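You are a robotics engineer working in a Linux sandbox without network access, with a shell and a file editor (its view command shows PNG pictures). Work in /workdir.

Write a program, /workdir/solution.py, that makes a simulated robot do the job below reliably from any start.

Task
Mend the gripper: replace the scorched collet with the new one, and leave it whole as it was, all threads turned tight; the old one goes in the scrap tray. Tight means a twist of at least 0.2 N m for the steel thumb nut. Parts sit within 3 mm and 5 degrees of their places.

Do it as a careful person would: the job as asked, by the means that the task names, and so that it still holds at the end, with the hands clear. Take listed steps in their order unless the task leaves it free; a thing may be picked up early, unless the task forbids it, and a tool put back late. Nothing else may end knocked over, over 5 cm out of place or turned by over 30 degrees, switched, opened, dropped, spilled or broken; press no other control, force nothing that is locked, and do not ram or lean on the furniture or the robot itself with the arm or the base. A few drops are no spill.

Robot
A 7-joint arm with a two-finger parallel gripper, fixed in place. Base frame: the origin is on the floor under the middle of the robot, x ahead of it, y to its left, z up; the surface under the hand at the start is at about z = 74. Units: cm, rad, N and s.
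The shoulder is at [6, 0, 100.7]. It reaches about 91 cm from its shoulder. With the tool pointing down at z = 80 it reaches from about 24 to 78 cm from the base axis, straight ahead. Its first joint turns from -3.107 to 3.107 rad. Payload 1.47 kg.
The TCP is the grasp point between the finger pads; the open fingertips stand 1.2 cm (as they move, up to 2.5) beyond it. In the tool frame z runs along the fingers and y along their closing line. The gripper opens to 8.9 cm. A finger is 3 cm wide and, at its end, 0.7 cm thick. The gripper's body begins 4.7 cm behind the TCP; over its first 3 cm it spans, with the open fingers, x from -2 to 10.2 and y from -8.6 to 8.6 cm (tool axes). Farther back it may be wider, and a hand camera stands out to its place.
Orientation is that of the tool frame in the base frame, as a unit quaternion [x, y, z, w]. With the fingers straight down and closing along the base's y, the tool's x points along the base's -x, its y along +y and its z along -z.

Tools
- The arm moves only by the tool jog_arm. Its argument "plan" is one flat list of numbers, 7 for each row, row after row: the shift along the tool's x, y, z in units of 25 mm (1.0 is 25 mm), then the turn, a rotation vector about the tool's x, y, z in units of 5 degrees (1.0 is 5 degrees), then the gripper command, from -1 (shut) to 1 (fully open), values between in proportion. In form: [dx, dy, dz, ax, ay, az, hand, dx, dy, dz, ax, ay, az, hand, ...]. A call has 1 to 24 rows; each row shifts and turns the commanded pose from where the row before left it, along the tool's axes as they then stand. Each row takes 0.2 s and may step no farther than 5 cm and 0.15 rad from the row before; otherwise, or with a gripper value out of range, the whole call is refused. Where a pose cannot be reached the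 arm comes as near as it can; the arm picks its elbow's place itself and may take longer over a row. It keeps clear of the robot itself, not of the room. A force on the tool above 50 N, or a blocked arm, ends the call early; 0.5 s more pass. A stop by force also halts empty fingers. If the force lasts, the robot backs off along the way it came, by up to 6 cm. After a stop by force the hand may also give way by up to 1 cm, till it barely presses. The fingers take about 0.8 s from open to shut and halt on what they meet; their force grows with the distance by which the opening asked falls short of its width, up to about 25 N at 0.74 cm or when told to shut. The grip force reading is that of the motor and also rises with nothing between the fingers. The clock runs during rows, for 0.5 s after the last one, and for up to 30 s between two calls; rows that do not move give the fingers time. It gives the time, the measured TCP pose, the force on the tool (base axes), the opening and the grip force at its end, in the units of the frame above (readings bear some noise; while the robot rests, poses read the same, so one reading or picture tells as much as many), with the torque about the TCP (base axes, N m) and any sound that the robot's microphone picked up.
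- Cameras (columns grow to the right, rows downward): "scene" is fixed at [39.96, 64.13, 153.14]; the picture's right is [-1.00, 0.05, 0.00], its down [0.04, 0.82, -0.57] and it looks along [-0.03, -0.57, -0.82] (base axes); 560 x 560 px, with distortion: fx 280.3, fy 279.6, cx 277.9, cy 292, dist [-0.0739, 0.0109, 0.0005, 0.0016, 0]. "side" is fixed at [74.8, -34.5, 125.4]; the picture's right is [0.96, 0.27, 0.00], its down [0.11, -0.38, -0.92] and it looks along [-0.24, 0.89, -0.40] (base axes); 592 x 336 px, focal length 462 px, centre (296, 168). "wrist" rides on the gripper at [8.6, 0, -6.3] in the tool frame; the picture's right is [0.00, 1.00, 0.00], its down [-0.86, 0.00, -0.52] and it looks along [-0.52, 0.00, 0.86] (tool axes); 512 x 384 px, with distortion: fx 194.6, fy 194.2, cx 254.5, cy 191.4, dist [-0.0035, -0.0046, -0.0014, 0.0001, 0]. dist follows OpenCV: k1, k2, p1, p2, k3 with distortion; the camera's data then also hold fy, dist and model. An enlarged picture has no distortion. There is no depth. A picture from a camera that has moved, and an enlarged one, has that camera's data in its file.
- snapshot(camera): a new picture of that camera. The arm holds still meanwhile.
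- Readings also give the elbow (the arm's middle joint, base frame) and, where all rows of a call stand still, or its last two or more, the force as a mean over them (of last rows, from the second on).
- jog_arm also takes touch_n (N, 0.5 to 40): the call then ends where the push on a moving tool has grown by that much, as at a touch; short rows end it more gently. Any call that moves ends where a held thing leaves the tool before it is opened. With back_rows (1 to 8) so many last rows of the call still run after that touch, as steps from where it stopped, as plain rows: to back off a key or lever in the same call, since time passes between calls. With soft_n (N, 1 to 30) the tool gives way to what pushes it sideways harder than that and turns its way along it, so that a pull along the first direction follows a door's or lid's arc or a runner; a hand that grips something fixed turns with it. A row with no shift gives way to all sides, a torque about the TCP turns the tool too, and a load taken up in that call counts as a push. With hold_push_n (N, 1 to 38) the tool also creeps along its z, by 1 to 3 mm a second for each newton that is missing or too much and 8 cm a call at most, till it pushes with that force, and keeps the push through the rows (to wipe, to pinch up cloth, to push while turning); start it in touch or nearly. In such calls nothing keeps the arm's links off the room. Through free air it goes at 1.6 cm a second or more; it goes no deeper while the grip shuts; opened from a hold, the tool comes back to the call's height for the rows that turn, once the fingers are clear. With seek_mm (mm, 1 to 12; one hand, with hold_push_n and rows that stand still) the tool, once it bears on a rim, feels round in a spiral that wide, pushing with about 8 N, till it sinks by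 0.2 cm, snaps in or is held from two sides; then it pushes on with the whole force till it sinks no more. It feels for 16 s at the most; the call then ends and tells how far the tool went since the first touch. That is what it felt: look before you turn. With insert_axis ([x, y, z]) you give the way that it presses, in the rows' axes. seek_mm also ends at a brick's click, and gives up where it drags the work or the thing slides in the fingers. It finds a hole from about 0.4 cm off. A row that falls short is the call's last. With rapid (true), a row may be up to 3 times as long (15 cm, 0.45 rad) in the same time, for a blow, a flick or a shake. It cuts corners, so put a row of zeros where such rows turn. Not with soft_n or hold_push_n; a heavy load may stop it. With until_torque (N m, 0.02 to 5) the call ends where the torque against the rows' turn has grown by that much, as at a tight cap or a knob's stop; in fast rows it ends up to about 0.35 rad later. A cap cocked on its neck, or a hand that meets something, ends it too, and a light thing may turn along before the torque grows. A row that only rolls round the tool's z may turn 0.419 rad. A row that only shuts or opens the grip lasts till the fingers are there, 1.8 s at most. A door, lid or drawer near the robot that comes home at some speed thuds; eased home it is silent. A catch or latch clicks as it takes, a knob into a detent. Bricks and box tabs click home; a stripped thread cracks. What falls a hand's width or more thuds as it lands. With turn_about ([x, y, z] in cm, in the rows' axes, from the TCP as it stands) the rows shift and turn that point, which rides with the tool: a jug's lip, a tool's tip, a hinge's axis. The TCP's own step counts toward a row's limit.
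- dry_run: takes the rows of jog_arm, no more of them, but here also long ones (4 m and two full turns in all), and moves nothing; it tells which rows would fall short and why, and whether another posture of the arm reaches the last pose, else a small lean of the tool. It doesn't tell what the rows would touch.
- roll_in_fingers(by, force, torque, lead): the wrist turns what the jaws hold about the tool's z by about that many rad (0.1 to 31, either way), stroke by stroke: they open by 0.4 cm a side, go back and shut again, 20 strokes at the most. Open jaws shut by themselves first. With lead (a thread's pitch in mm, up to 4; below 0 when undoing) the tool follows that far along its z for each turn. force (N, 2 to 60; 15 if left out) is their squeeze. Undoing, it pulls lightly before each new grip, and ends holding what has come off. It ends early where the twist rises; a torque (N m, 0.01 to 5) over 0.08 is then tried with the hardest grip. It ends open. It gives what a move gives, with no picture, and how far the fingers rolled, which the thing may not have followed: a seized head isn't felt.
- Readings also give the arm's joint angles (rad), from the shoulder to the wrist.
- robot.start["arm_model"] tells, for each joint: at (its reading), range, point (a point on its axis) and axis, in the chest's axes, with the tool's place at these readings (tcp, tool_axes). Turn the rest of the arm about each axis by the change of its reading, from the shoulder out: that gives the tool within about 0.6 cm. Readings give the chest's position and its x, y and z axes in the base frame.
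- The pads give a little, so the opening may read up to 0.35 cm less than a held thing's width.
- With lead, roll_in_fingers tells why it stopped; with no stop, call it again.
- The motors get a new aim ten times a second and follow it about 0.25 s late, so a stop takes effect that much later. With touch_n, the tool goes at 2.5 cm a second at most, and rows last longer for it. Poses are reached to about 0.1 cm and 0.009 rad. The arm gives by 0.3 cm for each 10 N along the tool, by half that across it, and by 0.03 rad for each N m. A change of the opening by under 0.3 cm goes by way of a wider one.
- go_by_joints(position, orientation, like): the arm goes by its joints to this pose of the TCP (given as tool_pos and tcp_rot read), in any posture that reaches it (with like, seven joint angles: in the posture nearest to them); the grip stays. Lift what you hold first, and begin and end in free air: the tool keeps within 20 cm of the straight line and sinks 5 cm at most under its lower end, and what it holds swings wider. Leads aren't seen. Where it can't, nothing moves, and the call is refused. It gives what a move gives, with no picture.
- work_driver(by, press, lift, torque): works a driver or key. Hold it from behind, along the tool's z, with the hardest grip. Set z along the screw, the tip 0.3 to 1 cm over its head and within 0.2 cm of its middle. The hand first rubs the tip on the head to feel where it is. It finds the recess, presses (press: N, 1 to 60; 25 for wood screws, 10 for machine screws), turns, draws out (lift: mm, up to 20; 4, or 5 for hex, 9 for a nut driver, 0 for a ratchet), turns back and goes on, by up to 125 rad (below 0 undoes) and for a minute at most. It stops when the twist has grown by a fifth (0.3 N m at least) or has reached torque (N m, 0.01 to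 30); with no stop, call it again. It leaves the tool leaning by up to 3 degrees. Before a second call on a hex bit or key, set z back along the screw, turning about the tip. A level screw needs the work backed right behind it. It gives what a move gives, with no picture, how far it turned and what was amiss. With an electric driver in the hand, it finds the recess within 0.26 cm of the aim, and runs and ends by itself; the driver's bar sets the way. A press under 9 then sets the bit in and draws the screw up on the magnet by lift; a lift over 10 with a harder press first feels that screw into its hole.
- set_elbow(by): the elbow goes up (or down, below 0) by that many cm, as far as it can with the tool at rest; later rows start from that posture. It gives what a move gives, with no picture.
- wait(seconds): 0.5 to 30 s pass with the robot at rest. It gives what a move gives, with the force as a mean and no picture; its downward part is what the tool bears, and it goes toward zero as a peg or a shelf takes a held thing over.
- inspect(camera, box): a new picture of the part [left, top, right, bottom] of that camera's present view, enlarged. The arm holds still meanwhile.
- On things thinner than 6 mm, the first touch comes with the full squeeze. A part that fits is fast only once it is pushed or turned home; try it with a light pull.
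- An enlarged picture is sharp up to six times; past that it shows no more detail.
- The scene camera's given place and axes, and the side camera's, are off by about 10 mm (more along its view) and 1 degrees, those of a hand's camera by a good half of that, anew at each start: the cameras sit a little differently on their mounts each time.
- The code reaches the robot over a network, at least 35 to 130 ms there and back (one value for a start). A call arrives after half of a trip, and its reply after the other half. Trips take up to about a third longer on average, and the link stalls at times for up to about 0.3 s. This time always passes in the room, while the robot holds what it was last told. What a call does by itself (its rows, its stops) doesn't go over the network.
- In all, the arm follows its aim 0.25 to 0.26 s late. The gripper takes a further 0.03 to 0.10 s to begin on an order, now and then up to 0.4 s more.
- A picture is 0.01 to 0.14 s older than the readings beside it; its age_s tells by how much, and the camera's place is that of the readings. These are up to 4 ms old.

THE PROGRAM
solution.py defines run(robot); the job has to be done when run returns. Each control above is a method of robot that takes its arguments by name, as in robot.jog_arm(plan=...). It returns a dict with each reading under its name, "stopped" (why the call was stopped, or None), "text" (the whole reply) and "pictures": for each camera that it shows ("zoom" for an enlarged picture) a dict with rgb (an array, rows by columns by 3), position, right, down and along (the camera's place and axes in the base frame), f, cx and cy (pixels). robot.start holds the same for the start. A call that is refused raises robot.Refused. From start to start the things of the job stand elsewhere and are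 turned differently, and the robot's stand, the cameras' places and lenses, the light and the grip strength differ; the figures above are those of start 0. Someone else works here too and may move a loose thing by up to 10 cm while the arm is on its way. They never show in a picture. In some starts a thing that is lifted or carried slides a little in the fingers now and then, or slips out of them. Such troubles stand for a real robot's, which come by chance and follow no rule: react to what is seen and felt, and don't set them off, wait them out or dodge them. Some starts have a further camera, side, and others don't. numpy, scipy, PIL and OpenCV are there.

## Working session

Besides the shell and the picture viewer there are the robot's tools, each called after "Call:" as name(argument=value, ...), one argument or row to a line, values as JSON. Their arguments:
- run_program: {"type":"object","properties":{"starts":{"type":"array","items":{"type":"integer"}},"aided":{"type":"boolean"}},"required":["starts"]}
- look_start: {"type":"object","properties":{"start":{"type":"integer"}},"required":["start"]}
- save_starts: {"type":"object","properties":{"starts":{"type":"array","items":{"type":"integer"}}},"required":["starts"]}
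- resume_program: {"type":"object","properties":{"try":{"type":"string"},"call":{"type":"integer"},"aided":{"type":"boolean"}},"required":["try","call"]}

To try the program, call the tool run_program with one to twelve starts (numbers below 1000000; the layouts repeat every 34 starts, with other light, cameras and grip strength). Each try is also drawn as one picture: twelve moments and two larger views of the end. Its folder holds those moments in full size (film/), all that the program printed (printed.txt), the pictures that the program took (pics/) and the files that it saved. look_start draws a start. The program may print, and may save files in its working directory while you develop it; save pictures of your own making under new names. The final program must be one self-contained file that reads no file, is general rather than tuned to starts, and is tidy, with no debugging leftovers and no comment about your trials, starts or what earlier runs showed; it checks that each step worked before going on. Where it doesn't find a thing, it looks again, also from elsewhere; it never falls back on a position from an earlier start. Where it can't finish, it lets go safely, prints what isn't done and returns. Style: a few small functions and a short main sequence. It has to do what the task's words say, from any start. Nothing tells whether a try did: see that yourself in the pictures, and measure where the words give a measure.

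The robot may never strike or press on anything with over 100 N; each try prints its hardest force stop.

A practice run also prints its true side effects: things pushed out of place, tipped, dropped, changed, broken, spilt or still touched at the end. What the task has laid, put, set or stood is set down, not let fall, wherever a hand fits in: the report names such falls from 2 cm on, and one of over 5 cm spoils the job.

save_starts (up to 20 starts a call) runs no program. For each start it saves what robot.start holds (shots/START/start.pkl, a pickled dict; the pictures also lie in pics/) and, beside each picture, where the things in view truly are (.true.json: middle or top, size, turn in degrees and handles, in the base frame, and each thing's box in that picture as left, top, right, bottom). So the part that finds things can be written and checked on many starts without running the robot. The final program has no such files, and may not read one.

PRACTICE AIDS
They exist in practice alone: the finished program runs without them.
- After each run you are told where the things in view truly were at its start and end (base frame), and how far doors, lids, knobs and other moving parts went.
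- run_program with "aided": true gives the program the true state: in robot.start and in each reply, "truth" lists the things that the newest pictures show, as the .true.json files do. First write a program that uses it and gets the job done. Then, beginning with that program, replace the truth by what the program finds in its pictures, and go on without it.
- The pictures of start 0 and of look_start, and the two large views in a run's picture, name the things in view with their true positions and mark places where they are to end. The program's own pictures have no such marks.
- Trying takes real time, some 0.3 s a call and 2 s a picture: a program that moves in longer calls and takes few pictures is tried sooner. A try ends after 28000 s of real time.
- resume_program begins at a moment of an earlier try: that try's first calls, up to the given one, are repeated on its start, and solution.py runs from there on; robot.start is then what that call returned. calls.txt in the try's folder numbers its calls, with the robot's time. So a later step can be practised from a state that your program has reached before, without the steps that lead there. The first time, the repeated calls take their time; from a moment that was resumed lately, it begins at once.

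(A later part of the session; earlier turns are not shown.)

```bash
cd /workdir && cat src/a_geo.py src/b_see.py
```

```text
"""Replaces the scorched collet of a cell gripper. Lengths are in cm, angles in rad.

Poses are 4x4 matrices in the base frame. A part's frame lies in the middle of its top face, z up, x along it.
"""
from contextlib import suppress
from dataclasses import dataclass
from itertools import product

import cv2
import numpy as np
from numpy.linalg import inv, norm
from scipy.spatial.transform import Rotation


class Trouble(Exception):
    """A step can't be done."""


class Missed(Trouble):
    """A part isn't in the fingers as it should be, and has to be taken anew."""


# ---------------------------------------------------------------- geometry

def pose(x=0., y=0., z=0., yaw=0., pitch=0., roll=0.):
    result = np.eye(4)
    result[:3, :3] = Rotation.from_euler('ZYX', [yaw, pitch, roll]).as_matrix()
    result[:3, 3] = x, y, z
    return result


def apply(frame, points):
    return points @ frame[:3, :3].T + frame[:3, 3]


def raised(frame, by):
    return pose(z=by) @ frame


def at_height(frame, z):
    return raised(frame, z - frame[2, 3])


def turned_to(frame, yaw):
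    """A level frame at the same point."""
    return pose(*frame[:3, 3], yaw)


def heading(frame):
    return np.arctan2(frame[1, 0], frame[0, 0])


def apart(a, b):
    """The distance between two poses, seen from above."""
    return norm(a[:2, 3] - b[:2, 3])


def wrap(angle):
    return (angle + np.pi) % (2 * np.pi) - np.pi


def beside(points, top, size):
    """How far points are beside a box, seen from above."""
    return (abs(apply(inv(top), points)[..., :2]) - np.array(size[:2]) / 2).max(-1)


def gap(points, top, size):
    """How far points are beside or above a box."""
    return np.maximum(beside(points, top, size), points[:, 2] - top[2, 3])


def ring(radius, x=0., z=0., hole=False):
    """A round rim, as rows of (point, outward normal)."""
    angles = np.linspace(0, 2 * np.pi, 36, endpoint=False)
    out = np.c_[np.cos(angles), np.sin(angles), 0 * angles]
    return np.stack([out * radius + [x, 0, z], -out if hole else out], 1)


def oblong(length, width, x=0., step=0.4):
    """A rectangular rim, as rows of (point, outward normal)."""
    rows = []
    for side in (-1, 1):
        rows += [[(x + s, side * width / 2, 0), (0, side, 0)] for s in np.arange((step - length) / 2, length / 2, step)]
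        rows += [[(x + side * length / 2, s, 0), (side, 0, 0)] for s in np.arange((step - width) / 2, width / 2, step)]
    return np.array(rows)


# ---------------------------------------------------------------- the things of the job

@dataclass(eq=False)
class Kind:
    """A sort of part, standing or lying in one way. A part on its side has its frame on its axis, x toward its top."""
    name: str
    size: tuple              # length, width, height of the frame over the ground
    rims: np.ndarray         # edges of the top face
    face: np.ndarray         # points on the top face
    colour: str
    grip: float = 0.15       # height of the fingertips over the ground when it is gripped
    wall: float = 0.         # depth of the side walls that can't be told from the top face
    righted: 'Kind' = None   # if it has fallen over: what a quarter turn makes of it

    @property
    def round(self):
        return self.size[0] == self.size[1]


@dataclass(eq=False)
class Part:
    kind: Kind
    place: np.ndarray           # where it was last seen or put
    home: np.ndarray = None     # its place in the gripper that is mended
    spot: np.ndarray = None     # where it may wait on the bench


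BENCH = 74.
PINS, STUDS = (-5.4, -1.8, 1.8, 5.4), (-8.8, 8.8)                  # along the gripper
KEEPER_TOP, PIN_TOP, COLLET_TOP, STUD_TOP = 7., 7.3, 9.8, 11.1     # over the bench
LEAD, THREAD = 0.1, 0.6                                            # a nut's travel in one turn, and in all
TRAY_FLOOR = 0.4
SNUG, TIGHT = 0.22, 0.27                                           # N m; 0.2 is asked for
FIXTURE_BOXES = [(pose(z=1), (23, 10.4)), (pose(z=5.8), (20.5, 4.8)), (pose(z=COLLET_TOP), (13.4, 2.6)),
                 *((pose(x, 0, STUD_TOP), (0.6, 0.6)) for x in STUDS)]
TRAY_BOXES = [(pose(z=TRAY_FLOOR - 3), (13, 10)), *((pose(6.3 * side), (0.4, 10)) for side in (-1, 1)),
              *((pose(0, 4.8 * side), (13, 0.4)) for side in (-1, 1))]
PLATE_RIMS = np.vstack([oblong(20.5, 4.8)] + [ring(1.5, x, hole=True) for x in PINS])
COLLET_RIMS = np.vstack([ring(1.19), ring(0.93, hole=True)])
NUT_RIMS = np.vstack([ring(1.32), ring(0.34, hole=True)])

NUT = Kind('thumb nut', (2.7, 2.7, 1.45), NUT_RIMS, ring(0.85), 'light', 0.25)
SPACER = Kind('spacer', (1.6, 1.6, 2.), np.vstack([ring(0.76), ring(0.435, hole=True)]), ring(0.6), 'light', 0.3)
STRIPPER = Kind('stripper plate', (20.5, 4.8, 0.8), PLATE_RIMS, oblong(16, 3.9), 'dark', 0.1, 0.8)
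KEEPER = Kind('keeper plate', (20.5, 4.8, 0.8), PLATE_RIMS, oblong(16, 3.9), 'light', 0.1, 0.8)
NEW_COLLET = Kind('new collet', (2.6, 2.6, 4.), COLLET_RIMS, ring(1.06), 'yellow', 1.3)
OLD_COLLET = Kind('scorched collet', (2.6, 2.6, 4.), COLLET_RIMS, ring(1.06), 'brown', 1.3)
TRAY = Kind('scrap tray', (13., 10., 3.), oblong(13, 10), oblong(10, 7), 'red')
COLLET_ROW = Kind('row of collets', (20.5, 4.8, COLLET_TOP),
                  np.vstack([ring(r, x) for x in PINS for r in (1.19, 0.93)]),
                  np.vstack([ring(1.06, x) for x in PINS]), 'yellow')

NUT_ON_EDGE = Kind(NUT.name, (1.45, 2.7, 1.35), np.vstack([oblong(1, 2.7, 0.225, 0.15), oblong(0.45, 1.5, -0.5, 0.15)]),
                   oblong(0.5, 2, 0.2), 'any', righted=NUT)
FALLEN = [NUT_ON_EDGE,
          Kind(NUT.name, NUT.size, np.vstack([ring(1.32, z=-0.45), ring(0.72)]), ring(0.55), 'light', righted=NUT_ON_EDGE),
          Kind(SPACER.name, (2., 1.6, 0.8), oblong(2, 1.6, step=0.15), oblong(1.4, 1), 'light', righted=SPACER),
          *(Kind(kind.name, (4., 2.6, 1.45), np.vstack([oblong(3.6, 2.6, 0.2, 0.2), oblong(0.4, 3.3, -1.8, 0.2)]),
                 oblong(3, 1.6), kind.colour, righted=kind) for kind in (NEW_COLLET, OLD_COLLET))]


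# ---------------------------------------------------------------- seeing

class View:
    """A picture of the hand camera, with the pose of the tool and that of the camera on the tool."""

    def __init__(self, picture, tool, mount):
        self.image = cv2.GaussianBlur(picture['rgb'].astype(np.float32), (0, 0), 0.8)
        self.focus, self.centre = picture['f'], np.array([picture['cx'], picture['cy']])
        self.tool, self.mount = tool, mount
        shades = np.log(self.image[::8, ::8].reshape(-1, 3) + 8)
        green = shades[:, 1] - shades[:, 0]
        self.bench = np.median(shades[green >= np.percentile(green, 60)], axis=0)

    @property
    def camera(self):
        return self.tool @ self.mount

    def pixels(self, points):
        """Projects points that are given in the camera's frame."""
        return self.focus * points[..., :2] / np.maximum(points[..., 2:], 0.1) + self.centre

    def sample(self, pixels):
        pixels = pixels.astype(np.float32)
        return cv2.remap(self.image, pixels[..., 0], pixels[..., 1], cv2.INTER_CUBIC, borderMode=cv2.BORDER_REPLICATE)

    def shades(self, pixels):
        """Log colours against the bench's."""
        return np.log(np.maximum(self.sample(pixels), 0) + 8) - self.bench

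    def shows(self, pixels):
        return ((pixels > 2) & (pixels < np.array(self.image.shape[1::-1]) - 3)).all(-1)

    def flat(self, plane, cells, step):
        """The picture laid on a plane (rows go with y), and where it covers it."""
        x, y = np.meshgrid(*[np.arange(-n, n + 1) * step for n in cells])
        pixels = self.pixels(apply(inv(self.camera) @ plane, np.dstack([x, y, 0 * x])))
        return self.shades(pixels), self.shows(pixels)

    def edges(self, frame, rims, reach):
        """The picture's edges within reach (px) of the rims of a thing whose frame the camera sees so."""
        points = apply(frame, rims[:, 0])
        at = self.pixels(points)
        along = self.pixels(points + 0.01 * np.cross(rims[:, 1], [0, 0, 1]) @ frame[:3, :3].T) - at
        across = along[:, ::-1] * [1, -1] / (norm(along, axis=1, keepdims=True) + 1e-12)
        steps = np.arange(-reach - 1, reach + 1.1, 0.5)
        profile = np.log(np.maximum(self.sample(at[:, None] + steps[:, None] * across[:, None]), 0) + 40)
        slope = norm(profile[:, 2:] - profile[:, :-2], axis=2)
        left, mid, right, steps = slope[:, :-2], slope[:, 1:-1], slope[:, 2:], steps[2:-2]
        merit = ((mid > left) & (mid >= right)) * np.sqrt(mid) * np.exp(-0.5 * (steps / reach) ** 2)
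        best = np.arange(len(at)), merit.argmax(1)
        offset = steps[best[1]] + 0.25 * (left - right)[best] / np.minimum((left - 2 * mid + right)[best], -1e-6)
        weight = np.clip(mid[best] / 0.06, 0, 1) * (merit[best] > 0) * self.shows(at)
        return at + np.clip(offset, -reach, reach)[:, None] * across, across, weight


def colours(flat, covered):
    """The colour classes of a flat picture."""
    red, green, blue = np.moveaxis(flat, 2, 0)
    red, blue, light = red - green, blue - green, (red + green + blue) / 3
    vivid = (blue < -0.3) | (red > 0.35)
    return {'bench': covered & (np.hypot(red, blue) < 0.05) & (abs(light) < 0.45),
            'yellow': (blue < -0.3) & (red < -blue) & (green > -0.8),
            'red': (red > 0.35) & (blue > -0.15), 'brown': (red > 0.22) & (blue < 0) & (light < -0.15),
            'any': covered, 'dark': light < -0.3, 'light': ~vivid & (light > -0.4)}


def stencil(points, values, step):
    """A filter kernel that averages the values at these points."""
    cells = np.round(points / step).astype(int)
    half = abs(cells).max(0)
    kernel = np.zeros(2 * half[::-1] + 1, np.float32)
    np.add.at(kernel, (cells[:, 1] + half[1], cells[:, 0] + half[0]), values / len(points))
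    return kernel


def match(view, kind, plane, spread, yaws=(0.,), step=0.1, coloured=True, count=6):
    """The places of a plane, within spread (x, y) of its middle, most like the kind's top face: (score, pose)."""
    inner = np.ceil(np.array(spread) / step).astype(int)
    margin = int(norm(kind.rims[:, 0], axis=1).max() / step) + 3
    flat, covered = view.flat(plane, inner + margin, step)
    if not covered.any():
        return []
    slope = cv2.Sobel(flat, -1, 1, 0) + 1j * cv2.Sobel(flat, -1, 0, 1)
    field = (slope ** 2).sum(2) / ((abs(slope) ** 2).sum(2) + 0.1) * covered
    tint = (colours(flat, covered)[kind.colour] if coloured else covered).astype(np.float32)
    scores = []
    for yaw in yaws:
        rims, face = (apply(pose(yaw=yaw), rows) for rows in (kind.rims, kind.face[:, 0]))
        normal = (rims[:, 1, 0] + 1j * rims[:, 1, 1]) ** 2
        score = sum(cv2.filter2D(part(field), -1, stencil(rims[:, 0, :2], part(normal), step))
                    for part in (np.real, np.imag))
        score *= cv2.filter2D(tint, -1, stencil(face[:, :2], 1., step))
        scores.append(score[margin:-margin, margin:-margin])
    best, turn = np.max(scores, 0), np.argmax(scores, 0)
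    found = []
    for _ in range(count):
        row, column = np.unravel_index(best.argmax(), best.shape)
        shift = (np.array([column, row]) - inner) * step
        found.append((best[row, column], plane @ pose(*shift, yaw=yaws[turn[row, column]])))
        cv2.circle(best, (int(column), int(row)), int(kind.size[1] / 2 / step), -1., -1)
    return found


def fit(views, rims, frames, spread, reaches, first=None):
    """The values x, each about within its spread, with which rims seen at frames(x) lie on the views' edges.

    The edges are first sought at the frames `first`, if given. Also gives the share of the rims that were seen.
    """
    def project(values):
        return np.vstack([view.pixels(apply(frame, rims[:, 0])) for view, frame in zip(views, frames(values * spread))])

    x, unit = np.zeros(len(spread)), np.eye(len(spread))
    for reach in reaches:
        found = [view.edges(frame, rims, reach) for view, frame in zip(views, first or frames(x * spread))]
        (edge, across, weight), first = map(np.concatenate, zip(*found)), None
        at = project(x)
        miss = ((at - edge) * across).sum(1)
        slopes = np.stack([((project(x + 1e-3 * row) - at) * across).sum(1) * 1e3 for row in unit], 1)
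        trust = weight
        for _ in range(8):
            change = -np.linalg.solve(slopes.T @ (slopes * trust[:, None]) + unit, slopes.T @ (trust * miss) + x)
            left = miss + slopes @ change
            trust = weight / (1 + (4 * left / reach) ** 2)
        x += change
    return x * spread, np.mean(weight * (abs(left) < 2))


def refine(view, kind, guess, spread):
    """Fits a part's pose, which may differ from the guess by the spread (x, y, z, yaw, pitch, roll)."""
    seen = inv(view.camera) @ guess
    rims = kind.rims.copy()
    rims[((inv(seen)[:3, 3] - rims[:, 0]) * rims[:, 1]).sum(1) > 0, 0, 2] -= kind.wall
    x, share = fit([view], rims, lambda values: [seen @ pose(*values)], np.array(spread), (5, 3, 2, 2))
    return guess @ pose(*x), share


def tint(view, kind, place):
    """The share of a part's top face that has its colour."""
    pixels = view.pixels(apply(inv(view.camera) @ place, kind.face[None, :, 0]))
    return colours(view.shades(pixels), view.shows(pixels))[kind.colour].mean()


def candidates(view, kind, plane, spread, turn=np.pi / 2):
    """Places of a level plane, within spread of its middle, that look like the kind's top face: (score, pose)."""
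    turn = np.pi if kind.righted else turn
    yaws = [0.] if kind.round else np.arange(-turn, turn, min(0.13, 0.5 / kind.size[0]))
    return match(view, kind, plane, (spread, spread), yaws, 0.1 if kind.size[0] < 5 else 0.2)


def recognise(view, kind, guess, spread=2., sure=0.7):
    """The exact pose of a part that stands near the guess, or None."""
    for _, place in candidates(view, kind, guess, spread, 0.1)[:2]:
        place = refine(view, kind, place, [0.3, 0.3, 0.02, 0 if kind.round else 0.03, 0, 0])[0]
        if any(score > sure for score, _ in match(view, kind, place, (0, 0), count=1)):
            return place
    return None


def measure(view, kind, guess):
    """The pose of a part between the fingers. Its depth in the picture is trusted only if it has slid."""
    planes = [guess @ pose(z=z, pitch=pitch) for z, pitch in product(np.linspace(-.8, .8, 5), np.linspace(-.2, .2, 5))]
    best = max((match(view, kind, plane, (1.2, 0.2), step=0.05 if kind.round else 0.1, coloured=False, count=1)[0]
                for plane in planes), key=lambda found: found[0])[1]
    free, seen = refine(view, kind, best, [0.3, 0.1, 0.3, 0.003, 0.1, 0.003])
    near, seen_near = refine(view, kind, guess, [0.05, 0.05, 0.002, 0.003, 0.001, 0.001])
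    return free if seen > max(0.5, seen_near) and norm((free - guess)[:3, 3]) > 0.25 else near
```

```bash
cd /workdir && cat src/c_arm.py src/d_site.py
```

```text
# ---------------------------------------------------------------- moving

SHOULDER = np.array([6., 0., 100.7])
DOWN = pose(roll=np.pi)
LOOK = -0.54            # the tool's pitch at which the hand camera looks straight down
SWING = 2.4             # how far the wrist may turn either way
OPEN = 8.87
SAFE_Z, HIGH_Z = BENCH + 16, BENCH + 30


def polar(tool):
    """A tool pose as (azimuth, radius, z, yaw against the azimuth, pitch, roll)."""
    x, y, _ = tool[:3, 3] - SHOULDER
    yaw, pitch, roll = Rotation.from_matrix((tool @ DOWN)[:3, :3]).as_euler('ZYX')
    return np.array([np.arctan2(y, x), np.hypot(x, y), tool[2, 3], wrap(yaw - np.arctan2(y, x)), pitch, roll])


def tool_at(azimuth, radius, z, yaw=0., pitch=0., roll=0.):
    return pose(*SHOULDER[:2], z, azimuth) @ pose(radius, 0, 0, yaw, pitch, roll) @ DOWN


def reach_left(tool):
    """How much farther the arm could stretch at this pose."""
    wrist = apply(tool, np.array([0, 0, -24.7])) - SHOULDER
    along = wrist @ tool[:3, 2]
    return 64.9 - np.hypot(along, np.sqrt(wrist @ wrist - along ** 2) - 7.6)


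def fingertip(opening):
    """How far the fingertips stand beyond the TCP."""
    return np.sqrt(5.5 ** 2 - (opening / 2 - 0.89) ** 2) - 3


def hand_outline(opening):
    """Points on the underside of the hand: fingers, linkage, camera and wrist."""
    tip = fingertip(opening)
    fingers = [(x, side * (opening / 2 + out), tip - up)
               for x, side, (out, up) in product((-1.5, 0, 1.5), (-1, 1), ((0, 0), (0.7, 0), (2.5, 3.5)))]
    linkage = product((-2, 2), np.linspace(-8.6, 8.6, 9), [-4.7])
    camera = product(np.linspace(4, 10.2, 4), (-2, 2), [-4.7])
    return np.array([*fingers, *linkage, *camera, *np.vstack([ring(5.5, z=z)[::3, 0] for z in (-9, -16, -23)])])


class Arm:
    """Moves the tool from its measured pose, and takes the hand camera's pictures."""

    def __init__(self, robot):
        self.robot, self.opening, self.lens = robot, OPEN, robot.start['pictures']['wrist']
        self.note(robot.start)
        camera = np.eye(4)
        camera[:3] = np.transpose([self.lens[key] for key in ('right', 'down', 'along', 'position')])
        self.mount = inv(self.tool) @ camera

    @property
    def z(self):
        return self.tool[2, 3]

    def note(self, reply):
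        self.tool = pose(*reply['tool_pos'])
        self.tool[:3, :3] = Rotation.from_quat(reply['tcp_rot']).as_matrix()
        self.width, self.force = reply['gripper_width'], np.array(reply['contact_force'])
        if self.opening == 0 and (self.width < 0.8 or 'left the tool' in str(reply['stopped'])):
            raise Missed('the fingers are empty')

    def follow(self, path, **stops):
        """Goes through a list of poses. False if a touch or a twist ended that early."""
        steps = [inv(a) @ b for a, b in zip([self.tool] + path, path)]
        rows = [[*step[:3, 3] / 2.5, *Rotation.from_matrix(step[:3, :3]).as_rotvec(degrees=True) / 5,
                 2 * self.opening / OPEN - 1] for step in steps]
        for first in range(0, len(rows), 24):
            reply = self.robot.jog_arm(plan=np.ravel(rows[first:first + 24]).round(5).tolist(), **stops)
            self.note(reply)
            if reply['stopped'] and not stops:
                raise Trouble(reply['stopped'])
            if reply['stopped']:
                return False
        return True

    def path(self, goal, step):
        """Poses from here to a goal, round the robot's own column."""
        start = polar(self.tool)
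        way = polar(goal) - start
        length = norm([way[0] * (start[1] + max(way[1], 0)), way[1], way[2]])
        count = int(max(length / step, norm([way[0] + way[3], way[4], way[5]]) / 0.12)) + 1
        return [tool_at(*start + way * k / count) for k in range(1, count + 1)]

    def move(self, goal, step=3.5, rest=1, **stops):
        return self.follow(self.path(goal, step) + [goal] * rest, **stops)

    def travel(self, goal, rest=1):
        """Goes up, across and down again, over all that stands on the bench."""
        if self.z < SAFE_Z - 0.5:
            self.move(at_height(self.tool, SAFE_Z), rest=0)
        self.move(at_height(goal, max(goal[2, 3], SAFE_Z)), rest=rest)
        if goal[2, 3] < SAFE_Z - 0.5:
            self.move(goal, rest=rest)

    def settle(self, goal, within=0.04):
        for _ in range(8):
            self.move(goal)
            if apart(self.tool, goal) < within and abs(wrap(heading(self.tool) - heading(goal))) < within / 6:
                return

    def feel(self, z, step=0.2):
        """Goes gently up or down to a height, giving way to rubbing. False if something stands in the way."""
        for _ in range(8):
            before = self.z
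            if self.move(at_height(self.tool, z), step, touch_n=6):
                return True
            if abs(self.z - before) < 0.08:
                break
            if norm(self.force[:2]) > 2:
                self.move(pose(*self.force[:2] * 0.015) @ self.tool, rest=0)
        return False

    def spin(self, goal, rate=0.4, **stops):
        """Centres the upright tool on a goal close by, and turns it to that goal about its own axis."""
        start, end = polar(self.tool), polar(goal)
        count = int(abs(end[3] - start[3]) / rate) + 2
        return self.follow([tool_at(*end[:2], *step) for step in np.linspace(start[2:4], end[2:4], count)], **stops)

    def jaws(self, opening):
        self.opening = opening
        self.follow([self.tool] * 2)

    def unfold(self, goal):
        """Goes to the first pose, with the elbow up and the wrist in the middle of its range."""
        start = polar(self.tool)
        self.move(tool_at(*start[:3], np.clip(start[3], -2.2, 2.2)))
        with suppress(self.robot.Refused):
            self.note(self.robot.go_by_joints(position=goal[:3, 3].tolist(), like=[polar(goal)[0], .2, 0, 1.2, 0, 1.2, 0],
                                              orientation=Rotation.from_matrix(goal[:3, :3]).as_quat().tolist()))

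    def view(self, place, span):
        """A picture of all within span of a place."""
        seen = (inv(self.tool @ self.mount) @ place)[:3, 3]
        size = np.array(self.lens['rgb'].shape[1::-1])
        half = size * np.clip(self.lens['f'] * span / seen[2] / size[1], 0.1, 0.5)
        middle = np.clip(self.lens['f'] * seen[:2] / seen[2] + size / 2, half, size - half)
        reply = self.robot.inspect(camera='wrist', box=[round(edge) for edge in (*middle - half, *middle + half)])
        return View(reply['pictures']['zoom'], self.tool, self.mount)

    def look(self, place, span, z=SAFE_Z + 1):
        """Takes the camera over a place, or as near as is safe, and takes a picture."""
        azimuth, radius = polar(place)[:2]
        self.travel(tool_at(azimuth, np.clip(radius - 8, 32, 66), z, pitch=LOOK), rest=3)
        return self.view(place, span)


# ---------------------------------------------------------------- the survey

def sight_fixture(arm, azimuth):
    """A rough frame of the top of the stack, with y away from the robot."""
    arm.travel(tool_at(azimuth, 52, HIGH_Z, pitch=LOOK), rest=3)
    plane = tool_at(azimuth, 60, BENCH + COLLET_TOP) @ DOWN
    score, row = match(arm.view(plane, 35), COLLET_ROW, plane, (22, 30), np.arange(-np.pi, 0, 0.05), 0.2)[0]
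    if score < 0.45:
        raise Missed('there is no row of collets')
    return row


def fit_stack(arm, views, top, first=None):
    """Fits the frame of the stack's top together with the camera's place on the hand."""
    rims = np.vstack([COLLET_ROW.rims] + [NUT.rims + [[x, 0, NUT.size[2]], [0, 0, 0]] for x in STUDS])
    x, share = fit(views, rims, lambda x: [inv(view.tool @ arm.mount @ pose(*x[:6])) @ top @ pose(*x[6:]) for view in views],
                   np.array([0.4, 0.4, 0.8, 0.01, 0.01, 0.01, 1, 1, 1, 0.05]), (8, 8, 5, 3, 3, 2, 2), first)
    if share < 0.5:
        raise Missed("the stack doesn't look as it should")
    arm.mount = arm.mount @ pose(*x[:6])
    return top @ pose(*x[6:])


def calibrate(arm, top):
    """The exact frame of the stack's top, from pictures of many sides and then from close by the nuts."""
    views, first = [], []
    for yaw, pitch, along in ((0, LOOK, 0), (1.6, LOOK, 7), (1.6, 0, -7), (SWING, 0, 0),
                              (-1.6, LOOK, -7), (-1.6, 0, 7), (-SWING, 0, 0)):
        tool = turned_to(top @ pose(along), polar(top)[0] + yaw) @ pose(pitch=pitch) @ DOWN @ pose(-1.5, 0, -12)
        while reach_left(tool) < 1:
            tool = tool_at(*polar(tool) - [0, 0.5, 0, 0, 0, 0])
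        arm.move(tool, rest=4)
        views.append(arm.view(top, 12))
        row = match(views[-1], COLLET_ROW, top, (1.7, 1.7), np.arange(-0.06, 0.061, 0.015), count=1)[0][1]
        first.append(inv(views[-1].camera) @ row)
    top = fit_stack(arm, views, top, first)
    for x, yaw in product(STUDS, (-np.pi / 2, np.pi / 2)):
        nut = top @ pose(x, 0, NUT.size[2])
        arm.travel(turned_to(raised(nut, 2.2), polar(nut)[0] + yaw) @ DOWN, rest=4)
        views.append(arm.view(nut, 5))
    return fit_stack(arm, views, top)


def find_fixture(arm):
    """The frame of the gripper that is to be mended, on the bench under its middle."""
    arm.unfold(tool_at(0.25, 52, HIGH_Z, pitch=LOOK))
    for azimuth in (0.25, 0.7, -0.2, -0.7, -1.2, 1.2):
        with suppress(Missed):
            return raised(calibrate(arm, sight_fixture(arm, azimuth)), -COLLET_TOP)
    raise Trouble("the gripper that is to be mended can't be found")


def scorched_pins(view, fixture):
    """The pins whose collets aren't yellow."""
    return [pin for pin in PINS if tint(view, NEW_COLLET, fixture @ pose(pin, 0, COLLET_TOP)) < 0.5]


class Bench:
    """A map of the free bench round the fixture."""
    STEP, CELLS = 0.5, np.array([90, 70])

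    def __init__(self, views, fixture):
        self.fixture = fixture
        free = np.any([colours(*view.flat(fixture, self.CELLS, self.STEP))['bench'] for view in views], 0)
        self.free = cv2.medianBlur(free.astype(np.uint8), 3)
        self.bulky = cv2.morphologyEx(1 - self.free, cv2.MORPH_OPEN, cv2.getStructuringElement(cv2.MORPH_ELLIPSE, (31, 31)))
        self.x, self.y = np.meshgrid(*[np.arange(-n, n + 1) * self.STEP for n in self.CELLS])
        radius = norm(apply(fixture, np.dstack([self.x, self.y, 0 * self.x]))[..., :2] - SHOULDER[:2], axis=2)
        self.handy = (radius > 36) & (radius < 62) & (abs(self.x) < 36)
        self.free[(abs(self.x) < 15) & (self.y > -11)] = 0

    def reserve(self, kind):
        """The roomiest place that is left for a part."""
        room = cv2.distanceTransform(self.free, cv2.DIST_L2, 5) * self.STEP
        room = cv2.erode(room, np.ones((1, int((kind.size[0] - kind.size[1]) / self.STEP) + 1))) * self.handy
        if room.max() < kind.size[1] / 2 + 2:
            raise Trouble(f'there is no room on the bench for the {kind.name}')
        x, y = self.x.flat[room.argmax()], self.y.flat[room.argmax()]
        self.free[(abs(self.x - x) < kind.size[0] / 2) & (abs(self.y - y) < kind.size[1] / 2)] = 0
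        return self.fixture @ pose(x, y, kind.size[2])

    def crowding(self, points):
        """The share of the points that lie over something bulky."""
        cells = apply(inv(self.fixture), points)[:, :2] / self.STEP + self.CELLS
        column, row = np.clip(cells, 0, 2 * self.CELLS).astype(int).T
        return self.bulky[row, column].mean()
```

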